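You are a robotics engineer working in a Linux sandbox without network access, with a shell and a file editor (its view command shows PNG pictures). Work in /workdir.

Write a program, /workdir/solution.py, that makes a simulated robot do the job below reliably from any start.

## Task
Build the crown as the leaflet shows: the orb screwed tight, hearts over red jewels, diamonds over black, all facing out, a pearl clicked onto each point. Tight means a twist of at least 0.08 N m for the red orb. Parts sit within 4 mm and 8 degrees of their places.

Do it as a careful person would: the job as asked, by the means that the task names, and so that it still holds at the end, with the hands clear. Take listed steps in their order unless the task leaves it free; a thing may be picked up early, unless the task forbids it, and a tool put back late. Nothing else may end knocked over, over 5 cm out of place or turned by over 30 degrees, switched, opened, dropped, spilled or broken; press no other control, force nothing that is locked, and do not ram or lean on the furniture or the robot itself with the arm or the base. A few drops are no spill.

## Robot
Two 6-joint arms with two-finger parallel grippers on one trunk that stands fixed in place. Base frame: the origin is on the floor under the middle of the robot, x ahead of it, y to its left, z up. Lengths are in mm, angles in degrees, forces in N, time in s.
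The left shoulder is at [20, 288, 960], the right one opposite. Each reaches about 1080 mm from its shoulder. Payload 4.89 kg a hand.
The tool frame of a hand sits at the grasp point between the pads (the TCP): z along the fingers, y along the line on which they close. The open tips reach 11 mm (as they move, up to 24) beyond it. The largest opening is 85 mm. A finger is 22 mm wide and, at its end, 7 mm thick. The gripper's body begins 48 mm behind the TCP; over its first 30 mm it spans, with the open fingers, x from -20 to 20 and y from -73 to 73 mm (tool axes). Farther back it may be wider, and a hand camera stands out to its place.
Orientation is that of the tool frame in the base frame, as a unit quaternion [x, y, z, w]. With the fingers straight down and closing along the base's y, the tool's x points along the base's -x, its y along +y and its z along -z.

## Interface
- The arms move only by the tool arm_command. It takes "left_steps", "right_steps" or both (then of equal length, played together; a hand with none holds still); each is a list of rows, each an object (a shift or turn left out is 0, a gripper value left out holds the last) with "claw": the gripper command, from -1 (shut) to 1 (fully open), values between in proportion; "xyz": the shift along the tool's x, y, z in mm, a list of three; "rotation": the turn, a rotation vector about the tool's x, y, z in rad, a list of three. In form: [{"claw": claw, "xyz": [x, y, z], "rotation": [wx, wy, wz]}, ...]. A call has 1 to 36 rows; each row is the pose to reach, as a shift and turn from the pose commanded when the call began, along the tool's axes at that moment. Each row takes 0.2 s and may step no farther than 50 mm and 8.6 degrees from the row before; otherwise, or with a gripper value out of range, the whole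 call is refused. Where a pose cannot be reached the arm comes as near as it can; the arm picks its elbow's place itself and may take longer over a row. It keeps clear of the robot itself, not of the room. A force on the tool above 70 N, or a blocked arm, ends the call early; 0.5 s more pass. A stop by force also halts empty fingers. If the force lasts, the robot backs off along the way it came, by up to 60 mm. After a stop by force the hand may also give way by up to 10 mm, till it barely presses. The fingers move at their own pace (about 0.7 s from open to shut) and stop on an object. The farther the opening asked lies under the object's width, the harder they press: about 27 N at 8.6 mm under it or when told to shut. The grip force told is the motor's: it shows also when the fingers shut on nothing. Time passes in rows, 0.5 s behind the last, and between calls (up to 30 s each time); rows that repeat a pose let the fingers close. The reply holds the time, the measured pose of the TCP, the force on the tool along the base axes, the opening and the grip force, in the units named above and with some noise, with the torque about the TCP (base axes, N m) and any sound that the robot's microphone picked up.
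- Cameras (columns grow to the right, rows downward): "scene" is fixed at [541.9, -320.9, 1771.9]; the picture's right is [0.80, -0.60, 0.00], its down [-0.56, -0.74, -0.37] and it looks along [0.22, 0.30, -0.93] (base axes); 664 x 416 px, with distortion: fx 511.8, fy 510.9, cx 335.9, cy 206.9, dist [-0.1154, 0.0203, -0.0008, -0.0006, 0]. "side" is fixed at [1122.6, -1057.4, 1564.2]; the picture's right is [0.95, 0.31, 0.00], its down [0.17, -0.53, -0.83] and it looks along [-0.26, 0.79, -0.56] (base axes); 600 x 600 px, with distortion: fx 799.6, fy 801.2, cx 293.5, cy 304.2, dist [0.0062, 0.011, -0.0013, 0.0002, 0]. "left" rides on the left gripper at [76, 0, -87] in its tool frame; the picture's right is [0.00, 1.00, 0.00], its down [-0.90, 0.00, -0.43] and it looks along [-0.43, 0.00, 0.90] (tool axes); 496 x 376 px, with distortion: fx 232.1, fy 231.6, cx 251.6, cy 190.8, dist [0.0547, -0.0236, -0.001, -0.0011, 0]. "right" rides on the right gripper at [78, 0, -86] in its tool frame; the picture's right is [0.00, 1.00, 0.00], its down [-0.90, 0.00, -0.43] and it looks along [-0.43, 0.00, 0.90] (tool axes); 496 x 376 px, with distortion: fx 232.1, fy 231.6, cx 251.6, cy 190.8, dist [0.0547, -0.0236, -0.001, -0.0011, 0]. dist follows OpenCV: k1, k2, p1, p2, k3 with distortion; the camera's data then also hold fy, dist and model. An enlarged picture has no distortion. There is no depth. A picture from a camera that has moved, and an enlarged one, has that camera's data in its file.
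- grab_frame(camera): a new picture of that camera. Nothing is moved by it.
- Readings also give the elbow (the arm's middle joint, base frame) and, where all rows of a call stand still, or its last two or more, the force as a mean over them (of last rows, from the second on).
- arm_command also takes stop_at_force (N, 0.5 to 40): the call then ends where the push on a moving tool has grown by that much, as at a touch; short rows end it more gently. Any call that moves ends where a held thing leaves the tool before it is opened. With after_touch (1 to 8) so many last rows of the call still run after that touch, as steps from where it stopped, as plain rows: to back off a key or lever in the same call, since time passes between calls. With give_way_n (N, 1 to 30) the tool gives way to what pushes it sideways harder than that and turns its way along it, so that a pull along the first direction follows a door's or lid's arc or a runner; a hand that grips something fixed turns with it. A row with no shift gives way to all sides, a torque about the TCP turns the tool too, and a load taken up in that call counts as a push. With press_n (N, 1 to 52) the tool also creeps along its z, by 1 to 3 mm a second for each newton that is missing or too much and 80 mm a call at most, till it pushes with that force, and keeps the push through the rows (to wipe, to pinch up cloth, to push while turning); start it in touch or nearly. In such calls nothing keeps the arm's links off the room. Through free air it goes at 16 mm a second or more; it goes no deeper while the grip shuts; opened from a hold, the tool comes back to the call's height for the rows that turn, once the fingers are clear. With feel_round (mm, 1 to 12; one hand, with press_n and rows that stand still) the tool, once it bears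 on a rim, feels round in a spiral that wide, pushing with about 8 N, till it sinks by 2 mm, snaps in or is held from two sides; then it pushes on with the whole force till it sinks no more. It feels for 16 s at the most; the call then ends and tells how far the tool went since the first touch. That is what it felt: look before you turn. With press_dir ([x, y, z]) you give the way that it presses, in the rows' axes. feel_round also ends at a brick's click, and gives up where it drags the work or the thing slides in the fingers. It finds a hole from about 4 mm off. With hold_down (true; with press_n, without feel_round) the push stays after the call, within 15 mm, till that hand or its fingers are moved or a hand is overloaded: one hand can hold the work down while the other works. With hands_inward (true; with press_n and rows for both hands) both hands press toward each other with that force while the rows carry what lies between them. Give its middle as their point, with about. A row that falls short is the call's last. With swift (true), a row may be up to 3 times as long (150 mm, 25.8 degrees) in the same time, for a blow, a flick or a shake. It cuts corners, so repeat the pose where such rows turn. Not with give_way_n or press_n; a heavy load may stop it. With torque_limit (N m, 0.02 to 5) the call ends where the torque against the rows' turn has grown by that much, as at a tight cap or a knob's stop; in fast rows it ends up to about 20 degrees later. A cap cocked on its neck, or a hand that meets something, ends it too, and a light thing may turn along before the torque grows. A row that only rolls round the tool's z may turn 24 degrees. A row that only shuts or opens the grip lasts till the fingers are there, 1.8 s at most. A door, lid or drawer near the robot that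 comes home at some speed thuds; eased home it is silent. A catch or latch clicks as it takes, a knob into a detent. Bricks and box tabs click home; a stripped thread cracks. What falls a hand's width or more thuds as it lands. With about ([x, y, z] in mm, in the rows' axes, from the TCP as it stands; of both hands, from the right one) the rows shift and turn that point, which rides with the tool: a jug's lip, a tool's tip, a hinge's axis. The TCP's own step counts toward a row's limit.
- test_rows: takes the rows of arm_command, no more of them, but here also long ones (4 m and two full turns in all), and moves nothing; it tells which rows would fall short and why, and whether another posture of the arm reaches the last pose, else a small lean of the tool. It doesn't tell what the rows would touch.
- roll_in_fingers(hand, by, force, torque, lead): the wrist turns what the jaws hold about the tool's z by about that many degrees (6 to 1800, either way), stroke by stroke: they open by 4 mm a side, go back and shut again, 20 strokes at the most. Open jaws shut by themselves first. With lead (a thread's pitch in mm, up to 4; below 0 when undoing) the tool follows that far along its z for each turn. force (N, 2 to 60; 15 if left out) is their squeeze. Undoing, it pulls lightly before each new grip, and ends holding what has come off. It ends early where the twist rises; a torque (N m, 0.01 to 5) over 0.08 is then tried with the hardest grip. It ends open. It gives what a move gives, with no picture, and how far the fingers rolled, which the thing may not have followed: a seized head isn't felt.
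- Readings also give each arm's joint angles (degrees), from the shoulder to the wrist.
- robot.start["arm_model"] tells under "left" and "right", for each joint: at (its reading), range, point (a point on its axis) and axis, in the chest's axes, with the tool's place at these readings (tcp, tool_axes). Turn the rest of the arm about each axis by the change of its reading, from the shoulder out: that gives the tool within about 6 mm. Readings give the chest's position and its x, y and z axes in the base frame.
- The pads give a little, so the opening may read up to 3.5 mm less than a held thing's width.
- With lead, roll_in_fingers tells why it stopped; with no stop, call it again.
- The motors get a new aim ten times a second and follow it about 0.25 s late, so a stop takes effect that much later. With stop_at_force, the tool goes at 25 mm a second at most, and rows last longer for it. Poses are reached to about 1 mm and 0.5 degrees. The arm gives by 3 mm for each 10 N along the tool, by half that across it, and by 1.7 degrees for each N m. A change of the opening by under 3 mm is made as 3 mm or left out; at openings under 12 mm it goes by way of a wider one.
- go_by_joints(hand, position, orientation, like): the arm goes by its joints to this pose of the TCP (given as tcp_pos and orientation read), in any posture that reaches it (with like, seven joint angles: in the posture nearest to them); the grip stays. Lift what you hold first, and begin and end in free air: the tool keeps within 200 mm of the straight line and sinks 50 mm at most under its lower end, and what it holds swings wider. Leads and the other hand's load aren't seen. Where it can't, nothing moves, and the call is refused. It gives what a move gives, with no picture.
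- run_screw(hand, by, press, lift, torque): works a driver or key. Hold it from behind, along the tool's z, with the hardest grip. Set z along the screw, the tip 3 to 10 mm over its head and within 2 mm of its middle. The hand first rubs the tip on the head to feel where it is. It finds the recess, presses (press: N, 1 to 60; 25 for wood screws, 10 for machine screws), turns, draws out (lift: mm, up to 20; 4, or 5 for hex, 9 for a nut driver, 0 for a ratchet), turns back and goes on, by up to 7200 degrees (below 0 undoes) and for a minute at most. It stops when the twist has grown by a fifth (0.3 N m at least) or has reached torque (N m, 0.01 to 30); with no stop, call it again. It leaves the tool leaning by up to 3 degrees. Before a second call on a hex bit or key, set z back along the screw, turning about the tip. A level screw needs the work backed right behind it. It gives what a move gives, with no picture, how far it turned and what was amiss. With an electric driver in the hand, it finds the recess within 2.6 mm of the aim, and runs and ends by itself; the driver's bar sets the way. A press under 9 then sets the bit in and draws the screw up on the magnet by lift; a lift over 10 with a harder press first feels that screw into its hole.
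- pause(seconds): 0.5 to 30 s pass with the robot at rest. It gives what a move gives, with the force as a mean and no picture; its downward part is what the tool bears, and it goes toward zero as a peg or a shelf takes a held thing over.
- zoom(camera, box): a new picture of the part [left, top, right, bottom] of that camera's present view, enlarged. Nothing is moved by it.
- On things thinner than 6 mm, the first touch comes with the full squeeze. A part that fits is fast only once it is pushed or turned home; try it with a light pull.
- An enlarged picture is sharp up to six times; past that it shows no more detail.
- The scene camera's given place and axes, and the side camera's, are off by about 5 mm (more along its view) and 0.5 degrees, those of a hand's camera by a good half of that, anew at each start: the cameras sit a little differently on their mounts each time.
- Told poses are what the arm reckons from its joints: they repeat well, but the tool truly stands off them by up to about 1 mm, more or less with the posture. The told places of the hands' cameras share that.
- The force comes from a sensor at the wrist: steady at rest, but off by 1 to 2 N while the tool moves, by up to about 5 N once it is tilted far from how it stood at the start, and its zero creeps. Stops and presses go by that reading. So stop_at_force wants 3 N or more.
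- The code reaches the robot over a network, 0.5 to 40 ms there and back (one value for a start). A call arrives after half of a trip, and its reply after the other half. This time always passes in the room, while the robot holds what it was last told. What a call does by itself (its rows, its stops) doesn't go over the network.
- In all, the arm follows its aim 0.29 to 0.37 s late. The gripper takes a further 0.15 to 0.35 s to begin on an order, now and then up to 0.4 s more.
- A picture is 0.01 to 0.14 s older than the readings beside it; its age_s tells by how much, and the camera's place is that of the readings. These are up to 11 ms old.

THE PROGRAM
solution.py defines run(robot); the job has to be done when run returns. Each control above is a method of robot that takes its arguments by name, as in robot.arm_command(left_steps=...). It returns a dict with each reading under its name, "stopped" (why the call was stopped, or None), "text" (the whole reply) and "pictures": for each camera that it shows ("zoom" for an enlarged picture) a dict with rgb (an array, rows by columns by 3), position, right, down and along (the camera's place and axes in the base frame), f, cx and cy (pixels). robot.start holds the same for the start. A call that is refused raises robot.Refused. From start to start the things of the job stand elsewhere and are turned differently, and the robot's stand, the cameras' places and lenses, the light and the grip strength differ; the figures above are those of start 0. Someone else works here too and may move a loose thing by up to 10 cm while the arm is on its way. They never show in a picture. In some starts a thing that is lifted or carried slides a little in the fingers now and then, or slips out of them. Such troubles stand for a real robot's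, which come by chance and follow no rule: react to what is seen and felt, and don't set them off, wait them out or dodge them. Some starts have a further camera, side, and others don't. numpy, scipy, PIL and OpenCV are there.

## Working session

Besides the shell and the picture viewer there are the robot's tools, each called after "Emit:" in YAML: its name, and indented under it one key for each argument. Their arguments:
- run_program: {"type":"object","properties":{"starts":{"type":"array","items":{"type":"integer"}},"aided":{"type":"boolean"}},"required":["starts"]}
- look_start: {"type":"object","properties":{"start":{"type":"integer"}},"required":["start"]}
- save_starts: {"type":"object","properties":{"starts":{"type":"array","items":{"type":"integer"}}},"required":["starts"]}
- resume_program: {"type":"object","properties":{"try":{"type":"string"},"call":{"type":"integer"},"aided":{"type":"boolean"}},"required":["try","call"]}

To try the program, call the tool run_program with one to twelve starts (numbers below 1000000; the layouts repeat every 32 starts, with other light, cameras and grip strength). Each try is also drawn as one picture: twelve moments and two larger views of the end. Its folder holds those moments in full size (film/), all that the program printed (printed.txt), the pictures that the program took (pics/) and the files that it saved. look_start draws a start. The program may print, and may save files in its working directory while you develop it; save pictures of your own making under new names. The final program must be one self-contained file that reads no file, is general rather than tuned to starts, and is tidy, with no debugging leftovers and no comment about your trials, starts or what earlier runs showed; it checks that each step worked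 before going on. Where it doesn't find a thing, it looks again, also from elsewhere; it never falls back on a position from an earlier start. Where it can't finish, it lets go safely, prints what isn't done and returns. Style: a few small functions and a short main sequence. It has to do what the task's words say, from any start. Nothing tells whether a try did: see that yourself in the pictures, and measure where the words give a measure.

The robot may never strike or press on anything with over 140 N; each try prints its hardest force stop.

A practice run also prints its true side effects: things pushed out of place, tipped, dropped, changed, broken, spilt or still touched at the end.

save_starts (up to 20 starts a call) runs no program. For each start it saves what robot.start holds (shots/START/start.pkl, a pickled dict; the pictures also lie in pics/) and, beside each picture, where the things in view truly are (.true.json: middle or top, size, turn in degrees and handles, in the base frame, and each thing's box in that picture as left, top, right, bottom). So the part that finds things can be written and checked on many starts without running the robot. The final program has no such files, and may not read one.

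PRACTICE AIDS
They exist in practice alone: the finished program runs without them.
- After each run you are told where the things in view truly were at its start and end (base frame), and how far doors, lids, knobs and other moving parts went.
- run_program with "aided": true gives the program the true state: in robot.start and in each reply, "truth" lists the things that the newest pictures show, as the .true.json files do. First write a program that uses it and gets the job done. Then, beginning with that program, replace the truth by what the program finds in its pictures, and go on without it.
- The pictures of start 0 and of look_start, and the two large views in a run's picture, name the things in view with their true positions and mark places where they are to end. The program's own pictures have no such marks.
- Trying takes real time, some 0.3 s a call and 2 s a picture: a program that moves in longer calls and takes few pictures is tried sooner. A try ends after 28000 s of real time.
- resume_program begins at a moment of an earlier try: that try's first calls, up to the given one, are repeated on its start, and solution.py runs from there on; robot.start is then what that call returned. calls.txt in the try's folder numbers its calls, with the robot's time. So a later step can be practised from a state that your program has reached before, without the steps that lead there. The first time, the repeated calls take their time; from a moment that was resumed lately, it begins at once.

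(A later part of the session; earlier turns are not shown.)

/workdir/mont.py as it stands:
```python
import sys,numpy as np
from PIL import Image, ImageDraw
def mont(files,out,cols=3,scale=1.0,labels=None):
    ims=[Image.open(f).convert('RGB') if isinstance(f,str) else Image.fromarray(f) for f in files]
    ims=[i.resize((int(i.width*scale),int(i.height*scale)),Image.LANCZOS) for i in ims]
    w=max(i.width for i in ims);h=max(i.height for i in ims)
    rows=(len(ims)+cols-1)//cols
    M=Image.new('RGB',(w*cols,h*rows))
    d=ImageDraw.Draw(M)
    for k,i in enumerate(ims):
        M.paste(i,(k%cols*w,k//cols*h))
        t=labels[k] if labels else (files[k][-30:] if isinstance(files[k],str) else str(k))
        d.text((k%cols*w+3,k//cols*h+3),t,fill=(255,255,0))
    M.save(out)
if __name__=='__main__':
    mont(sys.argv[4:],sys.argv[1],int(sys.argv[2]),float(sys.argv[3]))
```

```bash
cd /workdir && cmp solution.py solution_043.py && echo same && wc -l solution.py && cat t_rt.py && grep -n "def low_route" -A70 src/e_hand.py
```

```text
same
1681 solution.py
import dev
from state import *
import sys
def table_of(run):
    d=glob.glob('runs/%s*'%run)[0]; data,_=load(sorted(glob.glob(d+'/scene*.pkl'))[1]); pic=Picture(data)
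    level=Map(pic,0,step=4.0); cloth=cv2.morphologyEx((level.mask("cloth")>0.3).astype(np.uint8),cv2.MORPH_OPEN,np.ones((3,3)))
    return ConvexHull(level.points[cloth>0][:,:2]).equations
ANG=np.linspace(0,2*np.pi,36,endpoint=False); DIR=np.c_[np.cos(ANG),np.sin(ANG)]
from scipy.stats import norm as N
def floor_risk(b,edges,balls,kind):
    """balls: n x 3; rolls in any direction, things on the table stop it (70%)."""
    ground=relief(b.obstacles(),8); out=[]
    for p in balls:
        d=-(edges[:,:2]@p[:2]+edges[:,2]); c=DIR@edges[:,:2].T
        run=np.where(c>1e-6,d/np.maximum(c,1e-6),9999).min(1)
        s=np.linspace(0.05,1,20)[None,:,None]*np.minimum(run,400)[:,None,None]*DIR[:,None]+p[:2]
        under=ground(p)-TABLE; h=p[2]-TABLE-RADIUS[kind]
        blocked=(ground(s)>TABLE+under+5).any(1)
        free=N.sf(run,95+0.35*h,40+0.17*h)*np.where(blocked,0.1,1)
        r=free.mean()*(1+0.5*blocked.mean())
        rad=norm(p[:2]-place(b.band.pose)[:2])
        out.append((r,(kind=='pearl')*np.clip((95-rad)/35,0,1)*0.8,under>5))
    return np.array(out,float)
def carries(run):
    d=glob.glob('runs/%s*'%run)[0]; log=open(d+'/log.txt').read()
    for f in sorted(glob.glob(d+'/state*.bin')):
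        call=int(f[-7:-4]); b=restore(None,open(f,'rb').read())
        if b.band and not b.held() and jobs_left(b)[0]=='pearl':
            nxt=re.search(r'^\[%d \d+\] == survey(?:.*\n)*?.*?\] (take|turn_crown|rearrange|make_room)'%call,log,re.M)
            if nxt and nxt.group(1)=='take':
                ready=[p for p in b.spare('pearl') if lean(p.pose)<20]
                m=best_move(b,ready,free_seats(b,'pearl')) if ready else None
                if m: yield call,b.things.index(m.thing),b.hands.index(m.hand),m.grip,m.seat.pose
def route(b,i,h,grip,seat):
    thing,hand=b.things[i],b.hands[h]; hand.aim=hand.pose=raised(thing.pose@grip,35); hand.width=18 if thing.kind=='pearl' else 29
    hand.held,thing.parent,thing.local=thing,hand,inv(grip); rec=[]
    hand.follow=lambda poses,*a,**k: rec.extend(poses)
    b.hands[1-h].park=lambda c:None
    b.go(hand,within_reach(hand.side,raised(seat@grip,ENTRY[thing.kind]+14)))
    return np.array([place(p@thing.local) for p in rec])
if __name__=='__main__':
    runs=[os.path.basename(r) for r in sorted(glob.glob('runs/039_*')+glob.glob('runs/034_*')[::2]) if '1058' not in r][int(sys.argv[1])::2]
    cases=[(r,table_of(r),*c) for r in runs for c in carries(r)]
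    pickle.dump(cases,open('rt%s.pkl'%sys.argv[1],'wb')); print(len(cases))
60:    def low_route(self, goal, cloud, open_places):
61-        """Poses that bring the held ball to the goal low over open cloth, rather than over things or near the table's edge."""
62-        ground, edges, options = relief(cloud, 27), ConvexHull(open_places[:, :2]).equations, []
63-        body = np.vstack([place(self.held.local), carry(self.held.local, CLOUDS[self.held.kind][::9]),
64-                          *hand_pieces(self.width)])
65-        straight, floor = [self.aim, *between(self.side, self.aim, goal, 27)], min(self.aim[2, 3], goal[2, 3])
66-        for size, heading in [(0, 0), *itertools.product((40, 80, 120, 170, 220), range(0, 360, 30))]:
67-            bends = size * np.sin(np.linspace(0, np.pi, len(straight)))[:, None] ** 2 * yaw(heading)[:2, 0]
68-            route = [within_reach(self.side, shift(*bend, floor - pose[2, 3]) @ pose) for pose, bend in zip(straight, bends)]
69-            points = np.array([carry(pose, body) for pose in route])
70-            lifts = maximum_filter1d(np.maximum(ground(points) + 27 - points[..., 2], 0).max(1), 3)
71-            ball = points[:, 0] + lifts[:, None] * [0, 0, 1]
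72-            outward = np.maximum((ball[:, :2] @ edges[:, :2].T + edges[:, 2]).max(1) + 30,
73-                                 norm(ball - shoulder(self.side), axis=1) - 880)
74-            hazard = 1 + np.minimum(ground(ball) - TABLE, 100) / 20 + outward.clip(0) / 15
75-            cost = (hazard * (ball[:, 2] - TABLE)) @ norm(np.gradient(ball, axis=0), axis=1)
76-            options.append((cost, [raised(pose, lift) for pose, lift in zip(route, lifts)]))
77-        return min(options, key=lambda option: option[0])[1]
78-
79-    def travel(self, goal, cloud, opening=None, route=None):
80-        """Goes to the goal, straight or along the route, and as much higher as it takes to be well clear of the cloud."""
81-        obstacles, width = cKDTree(cloud), max(self.width, opening or 0)
82-        ends = [(end, min(self.gap(end, width, obstacles), 25)) for end in (self.aim, goal)]
83-        courses = filter(None, (route, (self.aim, goal)))
84-        for (wanted, growth), course, lift in itertools.product(((22, 0.15), (10, 0.04)), courses, range(0, 301, 30)):
85-            corners = [self.aim, *[raised(pose, np.clip(PARK_HEIGHT - pose[2, 3], 0, lift)) for pose in course], goal]
86-            way = [within_reach(self.side, pose) for a, b in zip(corners, corners[1:]) for pose in between(self.side, a, b)]
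87-            if all(self.gap(pose, width, obstacles)
88-                   > min(wanted, *[gap - 3 + growth * norm(place(pose) - place(end)) for end, gap in ends]) for pose in way):
89-                self.follow(way + way[-1:], opening)
90-                self.aim = self.pose
91-                return
92-        raise Trouble(f"there is no free way for the {self.name} hand")
93-
94-    def park(self, cloud):
95-        home = shift(380, 500 * self.side, PARK_HEIGHT) @ pointing(0, 0)
96-        if norm(place(home) - place(self.pose)) > 5:
97-            self.travel(home, cloud)
98-
99-    def look(self, points, margin):
100-        """An enlarged picture of these points and of some mm round them."""
101-        self.lens.view = self.pose @ self.mount
102-        pixels = self.lens.project(np.vstack([np.add(points, corner) for corner in margin * np.r_[np.eye(3), -np.eye(3)]]))
103-        size = self.lens.rgb.shape[1::-1]
104-        low, high = np.clip(pixels.min(0), 0, size), np.clip(pixels.max(0), 0, size)
105-        if (high - low).min() < 10:
106-            raise Trouble(f"the {self.name} camera is looking elsewhere")
107-        reply = self.robot.zoom(camera=self.name, box=np.r_[low, high].round().astype(int).tolist())
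108-        picture = Picture(reply["pictures"]["zoom"])
109-        picture.view = self.lens.view
110-        return picture
111-
112-    def calibrate(self):
113-        """Finds how the camera really sits, from where it sees the open fingers."""
114-        picture = self.look(carry(self.pose, np.vstack([piece for piece, _ in MODELS["pads"]])), 12)
115-        seen, share = fit(picture, self.pose, MODELS["pads"], (5, 4, 7, 0.3, 0.3, 0.3), tries=60)
116-        if share > 0.3:
117-            self.mount = inv(seen) @ picture.view
```

```bash
cd /workdir && cat src/i_steps.py
```

```text
# ---------------------------------------------------------------- the steps

def check_hold(bench, hand):
    thing = hand.held
    if hand.width < 2:
        hand.held = None
        bench.forget(thing)
        raise Trouble(f"the {thing.kind} is not in the fingers")


def take(bench, move):
    """Picks the thing up, unless a close look shows it standing otherwise than the move supposed."""
    hand, thing, expected, is_point = move.hand, move.thing, move.thing.pose, move.thing.kind in HEIGHT
    bench.go(hand, within_reach(hand.side, raised(expected @ move.grip @ BACK, 25 * is_point)), opening_for(thing))
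    if not askew(thing):
        (find_point if is_point else find_ball)(hand, thing)
    if norm(place(thing.pose) - place(expected)) > 12 or lean(inv(expected) @ thing.pose) > 10:
        return False
    tool = thing.pose @ move.grip if is_point else shift(*(place(thing.pose) - place(expected))) @ expected @ move.grip
    if fallen(thing):
        hand.move(raised(tool, 12))
        hand.move(raised(tool, -3), step=3, stop_at_force=5)
        blocked, tool = hand.pose[2, 3] > tool[2, 3] + 5.5, hand.pose
    else:
        hand.move(tool @ BACK)
        blocked = hand.move(tool, step=8, stop_at_force=8)
    if blocked:
        hand.move(tool @ BACK)
        raise Trouble(f"the fingers meet something on their way to the {thing.kind}")
    hand.grip(0)
    hand.held, thing.parent, thing.local = thing, hand, inv(tool if is_point else hand.pose) @ thing.pose
    check_hold(bench, hand)
    hand.move(raised(tool, 35), step=12)
    if is_point:
        hand.move(within_reach(hand.side, raised(tool, 70)), step=20)
    check_hold(bench, hand)
    return True


def release(hand, parent):
    thing, hand.held = hand.held, None
    thing.attach(parent)
    hand.grip(max(OPENING[thing.kind], hand.width + 7))
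    hand.move(hand.aim @ BACK, step=15)


def open_spots(bench, near):
    """Some open places on the table, those first that suit both arms and lie near the given place."""
    return sorted(bench.open_places, key=lambda spot: max(norm(spot - shoulder(side)) for side in (1, -1))
                  + 0.3 * norm(spot - near))[:40:5]


def lay_down(bench, hand, tool):
    """Lowers the held thing toward this pose of the tool till it touches, and lets go."""
    bench.go(hand, raised(tool, 25))
    check_hold(bench, hand)
    hand.move(raised(tool, -1.5), step=4, stop_at_force=4)
    release(hand, None)


def put_aside(bench, hand):
    """Lays the held thing on an open place, whichever way up it is; a point aslant, so that it does not stay on edge."""
    tool = pointing(0, 0) @ spin([25 * hand.side * (hand.held.kind in HEIGHT), 0, 0])
    load = carry(tool @ hand.held.local, CLOUDS[hand.held.kind])
    tool = shift(*-load.mean(0)[:2], max(-load[:, 2].min(), -TABLE - headroom(tool, hand.width + 7))) @ tool
    for spot in open_spots(bench, place(hand.pose)):
        if rating(hand, shift(*spot) @ raised(tool, 6), OPENING[hand.held.kind], bench.obstacles()) > 0:
            return lay_down(bench, hand, shift(*spot) @ tool)
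    raise Trouble(f"there is no room to put the {hand.held.kind} down")


def rests(kind):
    """The ways to leave a part on the table that make it easier to pick up, the best first."""
    if kind in HEIGHT:
        return [[shift(z=3) @ flat(heading) @ shift(z=-30) for heading in headings]
                for headings in ((180, 160, 200), (135, 225), (90, 270), (45, 315, 0))]
    tipped = [[shift(z=RADIUS[kind]) @ yaw(turn) @ pitch(tilt) @ yaw(roll) for turn in turns for roll in (0, -15, 15)]
              for tilt, turns in zip(LEANS[kind], ((150, 180, 210), range(0, 360, 45)))]
    return [[shift(z=FOOT[kind]) @ yaw(turn) for turn in range(0, 360, 20)]] + tipped


def rearrange(bench, thing):
    """Moves a loose part to an open place, turned as well as the hand can manage; tells whether there was a way."""
    perched = askew(thing) and thing.pose[2, 3] > TABLE + RADIUS.get(thing.kind, -99) + 3
    for poses, spot in itertools.product([] if perched else rests(thing.kind), open_spots(bench, place(thing.pose))):
        if move := best_move(bench, [thing], [Thing(thing.kind, shift(*spot) @ pose) for pose in poses]):
            if move.hand.held or take(bench, move):
                lay_down(bench, move.hand, move.seat.pose @ inv(thing.local))
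            return True
    move = best_move(bench, [thing], [thing])
    if move and (move.hand.held or take(bench, move)):
        put_aside(bench, move.hand)
    return move is not None


def drag(bench, point):
    """Draws a point that no fingers can get round toward open space, under the shut fingertips; tells whether it could."""
    cloud, middle, options = bench.obstacles(point), carry(point.pose, [2, 0, 15]), []
    others, body = cKDTree(cloud), point.cloud()[::3]
    slide = max((45 * yaw(heading)[:3, 0] for heading in range(0, 360, 15)),
                key=lambda slide: sum(np.minimum(others.query(body + part * slide)[0], 25).mean() for part in (0.2, 0.5, 1)))
    for hand, heading, tilt in itertools.product(bench.hands, range(0, 360, 30), (0, 20, -20)):
        tool = shift(*middle) @ pointing(heading, tilt) @ shift(z=-fingertip(0))
        room = min(rating(hand, shift(*(part * slide)) @ raised(tool, 4), 0, cloud) for part in (0, 0.5, 1))
        options.append((room - abs(tilt) / 100, hand, tool))
    room, hand, tool = max(options, key=lambda option: option[0])
    if room > 0:
        bench.go(hand, within_reach(hand.side, raised(tool, 50)), 0)
        hand.move(raised(tool, 12))
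        hand.move(raised(tool, -8), step=3, stop_at_force=4)
        hand.move(shift(*slide) @ raised(hand.pose, -1.5), step=5, stop_at_force=12)
        point.pose = shift(*slide) @ point.pose
        hand.move(within_reach(hand.side, raised(hand.pose, 50)))
    return room > 0


def grip_orb(bench, turns, slide=(0, 0, 0)):
    """Puts open fingers round the mounted orb, for the first of these turns that a hand can make in one stroke."""
    orb = bench.mounted("orb")[0]
    for turn in turns:
        if hold := orb_grip(bench, turn, slide):
            hand, grip = hold
            bench.go(hand, shift(*place(orb.pose)) @ grip @ BACK, 42)
            find_band(hand, bench.band, bench.mounted("orb", *HEIGHT), 3)
            hand.move(shift(*place(orb.pose)) @ grip, step=12)
            return turn, hand, hand.aim, place(orb.pose)
    raise Trouble("the orb cannot be reached for turning")


def move_crown(bench, turns, slide=(0, 0, 0)):
    """Moves the crown over the table by its orb; it is only ever turned the way that tightens the orb."""
    band, (turn, hand, tool, middle) = bench.band, grip_orb(bench, turns, slide)
    hand.grip(0)
    band.seen = False
    hand.follow(arc(tool, middle, turn, slide))
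    band.pose, band.spot = shift(*slide) @ band.pose @ yaw(-turn), band.spot + slide
    hand.grip(42)
    hand.move(hand.aim @ BACK)
    bench.inspect_band()


def value_with(bench, band_pose, parts, seats):
    """The value that the best move would have if the band stood at this pose."""
    start, bench.band.pose = bench.band.pose, band_pose
    move = best_move(bench, parts, seats)
    bench.band.pose = start
    return move.value if move else -np.inf


def turn_crown(bench, parts, seats, least):
    """Turns the crown till a move of one of the parts has at least this value; tells whether there was such a turn."""
    values = {}
    for turn in range(15, 360, 15) if bench.tight and parts else ():
        if (value := value_with(bench, bench.band.pose @ yaw(-turn), parts, seats)) > least:
            values[turn] = value - turn / 300
        elif values:
            break
    if values:
        move_crown(bench, range(max(values, key=values.get), 0, -15))
    return bool(values)


def make_room(bench, parts):
    """Slides the crown a little away from a part that it hems in; tells whether that was of use."""
    band, options = bench.band, []
    others = bench.obstacles(*[thing for thing in bench.things if thing.rides_on(band)])
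    for heading in range(0, 360, 30) if bench.tight else ():
        goal = bench.home + 42 * yaw(heading)[:3, 0]
        if norm(others[:, :2] - goal[:2], axis=1).min() > 95:
            slide = goal - place(band.pose)
            options += [(value_with(bench, shift(*slide) @ band.pose @ yaw(-turn), [part], [part]), turn, slide)
                        for part in parts for turn in (0, 30, 60)]
    value, turn, slide = max(options, key=lambda option: option[0], default=(-np.inf, 0, 0))
    if value > -np.inf:
        move_crown(bench, [turn], slide)
    return value > -np.inf


def screw_orb(bench):
    """Turns the orb down, pressing the band onto the table meanwhile, till it resists well over 0.08 N m."""
    turn, hand, tool, middle = grip_orb(bench, (300, 240, 180, 130, 90, 60))
    bench.band.seen, stiff = False, False
    for _ in range(2000 // turn):
        hand.grip(0)
        if abs(hand.width - 29) > 3:
            bench.forget(*bench.mounted("orb"))
            hand.grip(42)
            break
        if stiff:
            idle = hand.torque[2]
            for angle in range(4, 50, 4):
                hand.follow([raised(arc(tool, middle, angle)[-1], -5)] * 2)
                bench.tight = hand.torque[2] - idle > 0.2
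                if bench.tight:
                    break
            stiff = False
        else:
            stiff = hand.follow([raised(pose, -3) for pose in arc(tool, middle, turn)], torque_limit=0.2)
        hand.grip(42)
        if bench.tight:
            break
        hand.move(tool)
    hand.move(raised(hand.aim, 5) @ BACK, step=15)
    if not bench.tight:
        raise Trouble("the orb does not get tight")


def line_up(bench, hand, seat):
    """Holds the part over its seat, by what the hand's camera shows of both; returns the tool's pose at the seat.

    Returns None if part or seat is so far from where it was thought to be that the move must be planned anew.
    """
    thing = hand.held
    planned, aside = seat.pose @ inv(thing.local), shift(25 if thing.kind in HEIGHT and not hangs(thing) else 0)
    bench.go(hand, within_reach(hand.side, raised(seat.pose @ aside @ inv(thing.local), ENTRY[thing.kind] + 14)))
    check_hold(bench, hand)
    find_held(hand)
    if thing.kind == "pearl":
        find_pin(hand, seat.parent)
    else:
        find_band(hand, bench.band, bench.mounted("orb", *HEIGHT) + [thing], 2)
    tool = seat.pose @ inv(thing.local)
    if differs(tool, planned, 7, 6):
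        return None
    hand.move(raised(tool, ENTRY[thing.kind] + 4), step=20)
    return tool


def probe(hand, tool, seat):
    """Dabs a hanging point at and round its slot, too lightly to swing it; returns the tool's pose where the tab went in."""
    for x, y in ((0, 0), (2, 0), (-2, 0), (0, 2), (0, -2), (4, 0), (-4, 0)):
        aim = shift(*(seat.pose[:3, :2] @ (x, y))) @ tool
        hand.move(raised(aim, TAB + 4), step=6)
        if not hand.move(raised(aim, TAB - 6), step=2, stop_at_force=4):
            return aim
    return None


def lower(hand, tool, seat):
    """Lowers the held part into or onto its seat, feeling for the way where it stalls; tells whether it is home."""
    thing, hand.clicked = hand.held, False
    stalled = tool[2, 3] + {"orb": 7, "pearl": 3}.get(thing.kind, 4)
    if hangs(thing) and (tool := probe(hand, tool, seat)) is None:
        return False
    hand.move(raised(tool, -2), step=3, stop_at_force=12)
    if hand.pose[2, 3] > stalled and not hangs(thing):
        hand.feel(9)
    home = hand.pose[2, 3] < stalled and hand.width > 2
    if thing.kind == "pearl":
        return hand.clicked or home and click(hand, shift(*(place(hand.pose) - place(tool))[:2]) @ tool)
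    return home


def click(hand, tool):
    """Pushes a pearl down on its pin till it clicks, unless it is driven sideways or slides up the pads."""
    idle = hand.force
    for depth in range(7, 29, 3):
        if hand.clicked or norm((hand.force - idle) * [3, 3, 1]) > 30 or hand.pose[2, 3] < tool[2, 3] - 11:
            break
        hand.follow([raised(tool, -depth)] * 2)
    hand.move(raised(hand.pose, 1), step=6)
    return hand.clicked


def put_on(bench, hand, seat):
    """Brings the held part home and lets go of it; tells whether that has worked."""
    thing, tool, had_fallen = hand.held, line_up(bench, hand, seat), hangs(hand.held)
    if tool is None:
        return False
    if not lower(hand, tool, seat):
        check_hold(bench, hand)
        hand.move(raised(hand.pose, tool[2, 3] - hand.pose[2, 3] + ENTRY[thing.kind] + 18), step=8)
        if thing.kind == "pearl":
            put_aside(bench, hand)
        return False
    release(hand, seat.parent)
    thing.pose = seat.pose
    if thing.kind in HEIGHT:
        picture = find_point(hand, thing, 0.36)
        if had_fallen and shows_back(picture, thing.pose):
            thing.pose = thing.pose @ yaw(180)
    return True


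def add_part(bench, parts, choosy):
    """Puts one of the parts on the crown, or does what has to come before that; tells whether there was a way."""
    for _ in range(8):
        parts, seats = bench.held() or parts, free_seats(bench, parts[0].kind)
        ready = [part for part in parts if part.parent or part.kind in HEIGHT or lean(part.pose) < 20]
        move = best_move(bench, ready, seats)
        poor = move is None or choosy and move.value < -0.35
        if poor and turn_crown(bench, ready, seats, move.value + 0.3 if move else -9):
            return True
        if move is None:
            loose = [part for part in parts if part.parent is None]
            return (any(rearrange(bench, part) for part in bench.held() or loose)
                    or any(drag(bench, part) for part in loose if fallen(part)) or make_room(bench, loose))
        if not move.hand.held:
            take(bench, move)
        elif put_on(bench, move.hand, move.seat):
            return True
    return False


def jobs_left(bench):
    """What remains to be done, in the leaflet's order."""
    missing = {kind: [kind] * (count - len(bench.mounted(kind))) for kind, count in KIT.items()}
    return missing["orb"] + ["screw"] * (not bench.tight) + missing["heart"] + missing["diamond"] + missing["pearl"]


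def do_next_step(bench, tries):
    bench.survey()
    job = jobs_left(bench)[0]
    for thing in bench.held():
        if thing.kind != job or tries % 4 == 3:
            return put_aside(bench, thing.parent)
    if tries < 4 and not bench.held() and (ball := awkward_ball(bench)) and rearrange(bench, ball):
        return
    if job == "screw":
        return screw_orb(bench)
    if not bench.spare(job):
        bench.search(job)
    astray = [part for part in bench.spare(job) if job in HEIGHT and part.parent in (None, bench.band)]
    if not any(add_part(bench, parts, choosy=tries < 2) for parts in (astray, bench.spare(job)) if parts):
        raise Trouble(f"no {job} can be brought to the crown")


def clear_away(bench):
    """Puts down whatever a hand still holds, and takes the arms back."""
    for hand in bench.hands:
        with contextlib.suppress(Trouble, bench.robot.Refused):
            if hand.held:
                put_aside(bench, hand)
            hand.park(bench.obstacles())


def run(robot):
    bench, tries, fewest = Bench(robot), 0, np.inf
    while (jobs := jobs_left(bench)) and tries < 12:
        tries, fewest = (0, len(jobs)) if len(jobs) < fewest else (tries + 1, fewest)
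        try:
            do_next_step(bench, tries)
        except (Trouble, robot.Refused) as trouble:
            print("Trouble:", trouble)
            bench.recover()
    clear_away(bench)
    print("Not done: " + ", ".join(jobs) if jobs else "The crown is built.")
```

```bash
cd /workdir && export OMP_NUM_THREADS=1 && cat src/g_bench.py && sed -n 1,60p src/e_hand.py && cat src/h_plan.py
```

```text
class Bench:
    """The two hands, and what is known of the things on the table."""

    def __init__(self, robot):
        self.robot, self.hands = robot, [Hand(robot, "left"), Hand(robot, "right")]
        self.things, self.band, self.home, self.tight = [], None, None, False
        self.clutter, self.open_places, self.scene_error = np.zeros((1, 3)), np.zeros((0, 3)), np.zeros(3)
        self.earlier, self.counts = None, collections.Counter()  # of the last look at the table that missed nothing
        self.lost = {}  # for each kind, where a part was last known to be before it went out of sight

    def forget(self, thing):
        self.things.remove(thing)
        self.lost[thing.kind] = [np.array([*place(thing.pose)[:2], TABLE + 20])]

    def is_mounted(self, thing):
        faces_out = thing.local[:2, 0] @ thing.local[:2, 3] > 0
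        return thing.rides_on(self.band) and (faces_out or thing.kind not in HEIGHT)

    def mounted(self, *kinds):
        return [thing for thing in self.things if thing.kind in kinds and self.is_mounted(thing)]

    def spare(self, *kinds):
        return [thing for thing in self.things if thing.kind in kinds and not self.is_mounted(thing)]

    def held(self):
        return [hand.held for hand in self.hands if hand.held]

    def obstacles(self, *without):
        return np.vstack([self.clutter] + [thing.cloud() for thing in self.things
                                           if thing not in without and thing.parent not in self.hands])

    def go(self, hand, goal, opening=None):
        """Sends one hand to the goal, with the other out of its way."""
        self.hands[self.hands[0] is hand].park(self.obstacles())
        cloud, rolls = self.obstacles(), hand.held and hand.held.kind in RADIUS and len(self.open_places) > 20
        hand.travel(goal, cloud, opening, hand.low_route(goal, cloud, self.open_places) if rolls else None)

    def park(self):
        for hand in self.hands:
            hand.park(self.obstacles())

    def recover(self):
        """After a mishap: lifts the hands straight up, forgets a load that is gone, and doubts where things stand."""
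        for hand in self.hands:
            if hand.held and hand.width < 2:
                self.forget(hand.held)
                hand.held = None
            with contextlib.suppress(Trouble, self.robot.Refused):
                hand.move(within_reach(hand.side, raised(hand.aim, np.clip(1000 - hand.aim[2, 3], 0, 120))), step=15)
        if len(self.mounted(*HEIGHT)) < 6 and not self.held():
            for block in self.spare("block"):
                block.seen = False

    def note(self, picture):
        """Takes in the things that a picture of the table shows; returns them."""
        found = []
        for thing in spot_things(picture):
            if thing.kind in RADIUS and any(norm(np.subtract(*picture.project(np.array([thing.spot, place(other.pose)])))) < 8
                                            for other in self.things if other.kind == thing.kind and other.parent):
                continue
            gaps = {other: norm(other.spot - thing.spot)
                    for other in self.things if other.kind == thing.kind and not other.parent and other not in found}
            known = min(gaps, key=gaps.get, default=None)
            if known is None or gaps[known] > (8 if thing.kind in RADIUS else 150):
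                self.things.append(thing)
                known = thing
            elif gaps[known] > 8:
                turn = wrap(azimuth(thing.pose[:3, 0]) - azimuth(known.pose[:3, 0]), 180) * (thing.kind == "block")
                known.pose, known.seen = shift(*(thing.spot - known.spot)) @ known.pose @ yaw(turn), False
            known.spot = thing.spot
            found.append(known)
        return found

    def overview(self):
        """Takes in the scene camera's picture of the table, with the arms out of the way; returns it."""
        self.park()
        picture = Picture(self.robot.grab_frame(camera="scene")["pictures"]["scene"])
        picture.view = shift(*self.scene_error) @ picture.view
        found = self.note(picture)
        for thing in self.spare(*KIT):
            if thing not in found and not thing.parent:
                self.forget(thing)
        self.clutter, self.open_places = spot_clutter(picture, self.things)
        return picture

    def survey(self):
        """Looks over the table, then closely at whatever is new, has moved or is missing."""
        if self.band is None:
            self.meet_band()
        picture = self.overview()
        if not self.band.seen:
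            self.inspect_band()
        for thing in self.spare("block") + self.mounted(*HEIGHT):
            if not thing.seen:
                (self.inspect_block if thing.kind == "block" else self.inspect_point)(thing)
        counts = collections.Counter(thing.kind for thing in self.things) & collections.Counter(KIT)
        for kind in self.counts - counts:
            self.find_stray(kind, picture)
        if not self.counts - counts:
            self.earlier, self.counts = picture, counts

    def meet_band(self):
        """The first close look at the band also shows by how much the scene camera is off."""
        self.overview()
        for hand in self.hands:
            hand.calibrate()
        if not self.spare("band"):
            self.search("band")
        band = self.spare("band")[0]
        self.inspect_band(band)
        shown, share = fit(self.overview(), band.pose, MODELS["band"], (10, 10, 0.1, 0.1, 0.1, 0.1), tries=30)
        self.scene_error = (place(band.pose) - place(shown)) * [1, 1, 0] * (share > 0.2)
        self.band, self.home, self.things = band, place(levelled(band.pose)), [band]
        band.spot = band.spot + self.scene_error

    def find_stray(self, kind, picture):
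        """Looks closely, from three sides, at the places where a missing part may have fallen."""
        spots = spot_changes(picture, self.earlier, kind, self.things)
        for spot in spots[:1] + self.lost.get(kind, []) + spots[1:]:
            with contextlib.suppress(Trouble):
                pictures = []
                for heading in (100, -100, 0):
                    hand = self.view(spot, range(heading - 20, heading + 21, 20), 30)
                    pictures.append(hand.look(spot, 115))
                stray = match_colour(pictures, kind, spot, self.things)
                self.things.append(stray)
                self.clutter, self.open_places = spot_clutter(picture, self.things)
                if kind in RADIUS and stray.pose[2, 3] < TABLE + FOOT[kind] + 3:
                    with contextlib.suppress(Trouble):
                        find_ball(hand, stray)
                return

    def search(self, kind):
        """Looks for a thing that the scene camera does not show, with the hands' cameras."""
        for x, y in ((800, 0), (750, 250), (750, -250), (550, 0), (950, -150)):
            with contextlib.suppress(Trouble):
                hand = self.view(np.array([x, y, TABLE + 80]), range(-60, 61, 20), 10)
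                self.note(Picture(self.robot.grab_frame(camera=hand.name)["pictures"][hand.name]))
            if self.spare(kind):
                return
        raise Trouble(f"no {kind} is to be seen")

    def view(self, target, headings, slant):
        """Brings an empty hand's camera to look at the target, at some slant from the vertical."""
        cloud, options = self.obstacles(), []
        for hand, heading, extra in itertools.product(self.hands, headings, (0, 10)):
            tool = pointing(heading, slant + extra - 20)
            eye = target - 250 * pointing(heading, slant + extra)[:3, 2]
            tool = shift(*(eye - place(tool @ hand.mount))) @ tool
            if not hand.held and clearance(hand.side, tool, 85, cloud) > 20:
                value = min(ease(hand.side, tool), 100) - extra - 0.02 * norm(target - shoulder(hand.side))
                options.append((value, hand, tool))
        if not options:
            raise Trouble("there is no room to look from")
        _, hand, tool = max(options, key=lambda option: option[0])
        self.go(hand, within_reach(hand.side, tool), 85)
        return hand

    def inspect_band(self, band=None):
        band = band or self.band
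        hand = self.view(carry(band.pose, [0, 0, RIM]), range(-45, 46, 15), 48)
        picture = find_band(hand, band, self.mounted("orb", *HEIGHT), 10)
        if not self.mounted(*HEIGHT):
            read_jewels(picture, band)
        band.seen = True

    def inspect_block(self, block):
        heading = wrap(azimuth(block.pose[:3, 0]), 180)
        hand = self.view(carry(block.pose, [0, 0, 30]), [heading + turn for turn in (-35, 35, 145, 215)], 40)
        picture = hand.look(carry(block.pose, np.r_[SHAPES["block"][0], box([-BLOCK_PITCH, BLOCK_PITCH], [0], [112])]), 12)
        settle_on(picture, block, (5, 5, 0.2, 0.1, 0.1, 3), 0.2)
        block.pose = levelled(block.pose)
        self.things = [thing for thing in self.things if thing.parent is not block] + read_block(picture, block)
        block.seen = True

    def inspect_point(self, point):
        """Looks from elsewhere for a point that was let go in the band, and counts it as fallen if it does not show."""
        heading = azimuth(point.pose[:3, 0])
        hand = self.view(carry(point.pose, [0, 0, 30]), [heading + turn for turn in (-30, 0, 30, 150, 180, 210)], 45)
        try:
            find_point(hand, point, 0.36)
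        except Trouble:
            self.forget(point)


# ---------------------------------------------------------------- a hand

class Hand:
    def __init__(self, robot, name):
        self.robot, self.name, self.side = robot, name, 1 if name == "left" else -1
        self.held, self.clicked = None, False
        self.read(robot.start)
        self.aim = self.pose
        self.lens = Picture(robot.start["pictures"][name])
        self.mount = inv(self.pose) @ self.lens.view

    def read(self, reply):
        self.pose = shift(*reply[self.name + "_tcp_pos"])
        self.pose[:3, :3] = Rotation.from_quat(reply[self.name + "_orientation"]).as_matrix()
        self.width, self.clicked = reply[self.name + "_width"], self.clicked or "snap" in reply["text"]
        self.force, self.torque = np.array(reply[self.name + "_force"]), np.array(reply[self.name + "_wrist_torque"])

    def rides_on(self, other):
        return self is other

    def follow(self, poses, opening=None, **limits):
        """Runs through the poses; tells whether one of the limits ended the run."""
        claw = {} if opening is None else {"claw": opening / 42.5 - 1}
        for first in range(0, len(poses), 21):
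            steps = [inv(self.aim) @ pose for pose in poses[first:first + 21]]
            rows = [{"xyz": place(s).tolist(), "rotation": np.radians(rotvec(s)).tolist(), **claw} for s in steps]
            reply = self.robot.arm_command(**{self.name + "_steps": rows}, **limits)
            self.read(reply)
            if reply["stopped"] or "out of reach" in reply["text"]:
                self.aim = self.pose
                if limits and reply["stopped"] and "left the tool" not in reply["stopped"]:
                    return True
                raise Trouble(f"the {self.name} hand was stopped: {reply['stopped'] or 'out of reach'}")
            self.aim = poses[first + len(steps) - 1]
        return False

    def move(self, goal, step=30.0, **limits):
        return self.follow(between(self.side, self.aim, goal, step) + [goal], **limits)

    def grip(self, opening):
        self.follow([self.aim], opening)

    def feel(self, force):
        """Pushes straight down, feeling round in a small spiral till the held part finds its hole."""
        self.read(self.robot.arm_command(**{self.name + "_steps": [{}, {}]}, press_n=force, feel_round=3,
                                         press_dir=(-self.aim[2, :3]).tolist()))
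        self.aim = self.pose

    def gap(self, pose, opening, obstacles):
        """How near the hand at this pose comes to the obstacles (a tree of points), with its load, were that to slide down."""
        gap = clearance(self.side, pose, opening, obstacles.data)
        if self.held:
            load = carry(pose @ self.held.local, CLOUDS[self.held.kind][::5])
            sag = 35 if self.held.kind in HEIGHT else 0
            gap = min(gap, obstacles.query(np.vstack([load - [0, 0, part * sag] for part in (0, 0.33, 0.67, 1)]))[0].min())
        return gap

    def low_route(self, goal, cloud, open_places):


# ---------------------------------------------------------------- choosing grips

OPENING = {"heart": 18.0, "diamond": 18.0, "orb": 48.0, "pearl": 32.0}
ENTRY = {"heart": TAB, "diamond": TAB, "orb": STUD - WASHER, "pearl": PIN}  # how deep a part goes into or onto its seat
BACK = shift(z=-40)

Move = collections.namedtuple("Move", "value hand thing grip seat")


def point_grips(point):
    """The plate is pinched from aslant, beside the collar, with the camera above looking down along it."""
    for face, tilt in itertools.product((90, -90), (30, 40, 50) if point.kind == "heart" else (20, 25, 15)):
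        sin, cos = np.sin(np.radians(tilt)), np.cos(np.radians(tilt))
        height = 31 if point.kind == "heart" else 9 + 11 * sin
        aside = max(0, (21 - (HEIGHT[point.kind] - 9 - height) * sin) / cos)
        tool = yaw(face) @ shift(aside, 0, height) @ pointing(0, -tilt) @ shift(z=-fingertip(4))
        yield abs(tilt - (30 if point.kind == "heart" else 20)) / 100, point.pose @ tool


def fallen_grips(point, to_mount):
    """A fallen point is pinched with a corner of the pads: by collar or tab, or to be mounted by the collar, tab to camera."""
    holds = list(itertools.product((collar(point.kind), (0, 0, -13)), (1, -1)))
    for (site, way), tilt in itertools.product(holds[:1] if to_mount else holds, (55, 45, 35, 20, 0, -20, -35, -45)):
        margin = 5 / (abs(np.sin(np.radians(tilt))) + np.cos(np.radians(tilt)))
        offset = shift((11 - margin) * np.sign(tilt or -way * site[2]), 0, margin - fingertip(14))
        tool = shift(*carry(point.pose, site)) @ pointing(azimuth(way * point.pose[:3, 2]), -tilt) @ offset
        yield 0.2 * (site[2] > 0) + abs(abs(tilt) - 35) / 200 + 0.1 * (tilt < 0), tool


def steep_grips(point):
    """A point that stands askew is pinched by its faces, wherever its outline comes nearest to the hand."""
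    corners = np.vstack(SHAPES[point.kind]) * [0, 1, 1]
    for turn, face in itertools.product(range(0, 360, 12), (90, -90)):
        tool = spin([turn, 0, 0]) @ yaw(face)
        tool = point.pose @ shift(*corners[(corners @ tool[:3, 2]).argmin()]) @ tool @ shift(z=17 - fingertip(4))
        if headroom(tool, 4) > 2:
            yield 1 - lean(tool) / 180, tool


def ball_grips(ball, anyhow=False):
    """A ball is pinched square to its axis, best with the camera on the side of its foot; else end to end, or anyhow."""
    size, asides = RADIUS[ball.kind], (0, 7, -7) if askew(ball) or ball.kind == "pearl" and lean(ball.pose) > 20 else (0,)
    for heading, tilt, aside in itertools.product(range(0, 360, 10), (15, 30, 38, 45, 0, -15, -30, -45, -55), asides):
        tool = shift(*place(ball.pose)) @ pointing(heading, tilt) @ shift(aside, 0, 3 + size / 3 - fingertip(2 * size))
        x, y, z = ball.pose[:3, 2] @ tool[:3, :3]
        lift, hold = max(0, 1.5 - headroom(tool, 2 * size)), np.degrees(np.arctan2(-x, -z))
        if lift >= (1.5 if aside else 4):
            continue
        if abs(y) < 0.3:
            yield abs(hold - 15) / 150 + 0.3 * (hold < -1) + abs(y) + abs(aside) / 10, raised(tool, lift)
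        elif anyhow or abs(y) > 0.985 and not aside:
            yield 2 - abs(y) + abs(aside) / 10, raised(tool, lift) @ shift(y=y * (size - FOOT[ball.kind] - 1) / 2)


def grips(thing, seat):
    """The ways to take a thing to such a seat, each with its cost; a thing that only has to be got out is its own seat."""
    if thing.kind in RADIUS:
        return ball_grips(thing, anyhow=seat is thing)
    if askew(thing):
        return () if seat.parent else steep_grips(thing)
    return fallen_grips(thing, seat.parent is not None) if fallen(thing) else point_grips(thing)


def opening_for(thing):
    return 24.0 if thing.kind in HEIGHT and not thing.parent else OPENING[thing.kind]


def rating(hand, tool, opening, cloud):
    """How much room the hand has to come to this pose and to leave it: 1 is plenty, below 0 too little."""
    room = min((lean(tool) - 123) / 2, headroom(tool, opening) + 5, 1)
    if room > 0:
        room = min(room, (ease(hand.side, tool, tool @ BACK, raised(tool, 35)) - 1) / 12)
    for pose in (tool, tool @ BACK):
        if room > 0:
            room = min(room, (clearance(hand.side, pose, opening, cloud) - 2) / 8)
    return room


def free_seats(bench, kind):
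    """The places on the crown that still want a part of this kind; a ball may sit there at any turn."""
    band = bench.band
    if kind in HEIGHT:
        seats = [Thing(kind, slot_pose(band.pose, index), band) for index in range(kind == "diamond", 6, 2)]
    elif kind == "orb":
        seats = [Thing(kind, band.pose @ shift(z=WASHER + FOOT[kind]), band)]
    else:
        seats = [Thing(kind, point.pose @ shift(z=HEIGHT[point.kind] - PIN + FOOT[kind]), point)
                 for point in bench.mounted("diamond") + bench.mounted("heart")]
    seats = [seat for seat in seats if all(norm(place(seat.pose) - place(part.pose)) > 20 for part in bench.mounted(kind))]
    return [Thing(kind, seat.pose @ yaw(turn), seat.parent) for seat in seats
            for turn in (range(0, 360, 20) if kind in RADIUS else [0])]


def in_sight(hand, tool, seat, cloud):
    """How clear a view the camera has, past the cloud and the pearl, of the pin that it is meant for; scaled as the ratings."""
    ray = np.linspace(place(raised(tool, PIN + 14) @ hand.mount), carry(seat.pose, [0, 0, -FOOT["pearl"]]), 21)
    past_pearl = norm(ray - place(raised(seat.pose, PIN + 14)), axis=1).min() - RADIUS["pearl"] - 1
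    return min(past_pearl, *[norm(cloud - spot, axis=1).min() - 5 for spot in ray[:16]]) / 5


def best_seat(hand, thing, grip, seats, cloud):
    """The seat that leaves a hand with this grip most room, and its rating; for a pearl, the nearest with plenty."""
    def rank(seat):
        return 2 * (thing.kind == "pearl") * norm(place(seat.pose) - place(thing.pose)) - ease(hand.side, seat.pose @ grip)

    best = (0, None)
    for seat in sorted(seats, key=rank):
        room = rating(hand, raised(seat.pose @ grip, 6 * fallen(seat)), opening_for(seat), cloud) if best[0] < 1 else 0
        if room > best[0] and seat.kind == "pearl" and seat.parent:
            room = min(room, in_sight(hand, seat.pose @ grip, seat, cloud))
        best = max(best, (room, seat), key=lambda pair: pair[0])
    return best


def best_move(bench, things, seats):
    """The best way to take one of the things to one of the seats, or None."""
    picks, best = [], None
    for thing in things:
        cloud = bench.obstacles(thing)
        if thing.parent in bench.hands:
            picks.append((1, 0, thing.parent, thing, inv(thing.local), cloud))
            continue
        for hand, (cost, tool) in itertools.product(bench.hands, grips(thing, seats[0])):
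            cost += 0.001 * norm(place(tool) - shoulder(hand.side)) + 0.001 * abs(posture(hand.side, tool)[1])
            room = rating(hand, raised(tool, 6 * fallen(thing)), opening_for(thing), cloud)
            picks.append((room, cost, hand, thing, inv(thing.pose) @ tool, cloud))
    for room, cost, hand, thing, grip, cloud in sorted(picks, key=lambda pick: pick[1] - pick[0]):
        if room > 0 and (best is None or room - cost > best.value + 0.1):
            seat_room, seat = best_seat(hand, thing, grip, seats, cloud)
            if seat and (best is None or min(room, seat_room) - cost > best.value):
                best = Move(min(room, seat_room) - cost, hand, thing, grip, seat)
    return best


def awkward_ball(bench):
    """A ball that has its foot up, or a pearl that no hand could reach once all points stand on the band; or None."""
    crown = [seat.cloud() for kind in HEIGHT for seat in free_seats(bench, kind)]
    for ball in bench.spare(*RADIUS):
        if lean(ball.pose) > 120:
            return ball
        if crown and ball.kind == "pearl":
            cloud = np.vstack([bench.obstacles(ball, *bench.spare(*HEIGHT))] + crown)
            if not any(rating(hand, tool, OPENING["pearl"], cloud) > 0.2
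                       for _, tool in ball_grips(ball) for hand in bench.hands):
                return ball
    return None


def arc(tool, middle, turn, slide=(0, 0, 0)):
    """Rows that take the tool clockwise round the vertical through the middle, which may slide meanwhile."""
    return [shift(*(middle + np.multiply(part, slide))) @ yaw(-part * turn) @ inv(shift(*middle)) @ tool
            for part in np.linspace(0, 1, int((turn + 2 * norm(slide)) / 8) + 2)]


def orb_grip(bench, turn, slide):
    """An empty hand and its grip, in the orb's frame, from which it can move the mounted orb that far; or None."""
    orb, options = bench.mounted("orb")[0], []
    middle, cloud = place(orb.pose), bench.obstacles(orb)
    for hand, tilt, heading in itertools.product(bench.hands, (0, 12, 24, 36), range(0, 360, 10)):
        tool = shift(*middle) @ pointing(heading, tilt) @ shift(z=-15)
        way = arc(tool, middle, turn, slide)
        room = 0 if hand.held else min(ease(hand.side, *way[::3], way[-1]) / 12, 1)
        if room > 0 and posture(hand.side, tool)[1] - turn > -ROLL_LIMIT:
            room = min(room, rating(hand, tool, 42, cloud), rating(hand, way[-1], 42, bench.clutter))
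            if room > 0:
                options.append((room - tilt / 100, hand, inv(shift(*middle)) @ tool))
    return max(options, key=lambda option: option[0])[1:] if options else None
```

```bash
cd /workdir && cat state.py dev.py && ls runs | tail -15
```

```text
from dev import *
import zlib,re
src=open('/workdir/harness.py').read()
exec(src[src.index('def restore'):src.index('def survey')])
def state(run,call=None):
    fs=sorted(glob.glob('/workdir/runs/%s*/state*.bin'%run)); f=fs[-1] if call is None else [x for x in fs if int(re.findall(r'(\d+)\.bin',x)[0])>=call][0]
    return restore(None,open(f,'rb').read())
def plot(b,extra=(),f='/workdir/v/a.png',mid=None,ext=300,sc=1.5):
    mid=place(b.band.pose) if mid is None else mid; n=int(2*ext*sc); im=np.zeros((n,n,3),np.uint8)
    def put(c,col):
        for p in c[np.argsort(c[:,2])]:
            cv2.circle(im,(int((mid[1]-p[1]+ext)*sc),int((mid[0]-p[0]+ext)*sc)),1,tuple(int(v*np.clip(.35+(p[2]-740)/120,0,1)) for v in col),-1)
    put(b.clutter,(255,80,80)); put(b.open_places,(0,160,0))
    for t in b.things: put(t.cloud(),(255,255,0) if t.kind in HEIGHT else (255,255,255))
    for c in extra: put(c,(0,255,255))
    return im
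import sys,time,pickle,glob,os
exec(''.join(open(f).read() for f in sorted(glob.glob('/workdir/src/[a-z]_*.py'))))
from mont import mont
np.set_printoptions(linewidth=200,suppress=True,precision=2)
def load(f): return pickle.load(open(f,'rb'))
def draw(pic,pose,model,scale=1,gain=1.4,col=(0,255,255),im=None):
    if im is None: im=cv2.resize(np.clip(pic.rgb*gain,0,255).astype(np.uint8),None,fx=scale,fy=scale,interpolation=cv2.INTER_CUBIC)
    pts,_,_=outline(pic,pose,[m[0] for m in model])
    for u,v in (pic.project(carry(pose,pts))+.5)*scale-.5:
        cv2.circle(im,(int(round(u)),int(round(v))),0,col,-1)
    return im
def scan(pic,pose,a,b,w=(0,0,0),n=600,least=.12):
    a,b,w=[np.array(v,float) for v in(a,b,w)]
    t=np.linspace(0,1,n); pts=a+t[None,:,None]*(b-a)+np.linspace(-1,1,9)[:,None,None]*w
    s=pic.sample(pic.project(carry(pose,pts))).mean(0); g=norm(gaussian_filter1d(s,3,axis=0,order=1),axis=1)
    k=np.argmax(abs(b-a))
    return [(round(float(pts[4,i,k]),2),round(float(g[i]/g.max()),1)) for i in range(1,n-1) if g[i]>g[i-1] and g[i]>=g[i+1] and g[i]>least*g.max()]
def flatview(pic,pose,ax,ay,xr,yr,res=.1,gain=1.4,grid=5,off=(0,0,0)):
    xs=np.arange(*xr,res); ys=np.arange(yr[1],yr[0],-res)
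    pts=np.array(off,float)+xs[None,:,None]*np.eye(3)[ax]+ys[:,None,None]*np.eye(3)[ay]
    im=np.clip(pic.sample(pic.project(carry(pose,pts)))*gain,0,255).astype(np.uint8); ov=im.copy()
    for g in range(-200,200,grid):
        x=int(round((g-xr[0])/res)); y=int(round((yr[1]-g)/res))
        cv2.line(ov,(x,0),(x,9999),(0,255,255)); cv2.line(ov,(0,y),(9999,y),(0,255,255))
        cv2.putText(im,str(g),(x+2,11),0,.35,(255,255,255)); cv2.putText(im,str(g),(1,y-2),0,.35,(255,255,255))
    return cv2.addWeighted(im,.8,ov,.2,0)
042_start26
042_start3
042_start7
043_start1083
043_start1084
043_start1085
043_start1086
043_start1087
043_start1088
043_start1089
043_start1090
043_start1091
043_start1092
043_start1093
043_start1094
```

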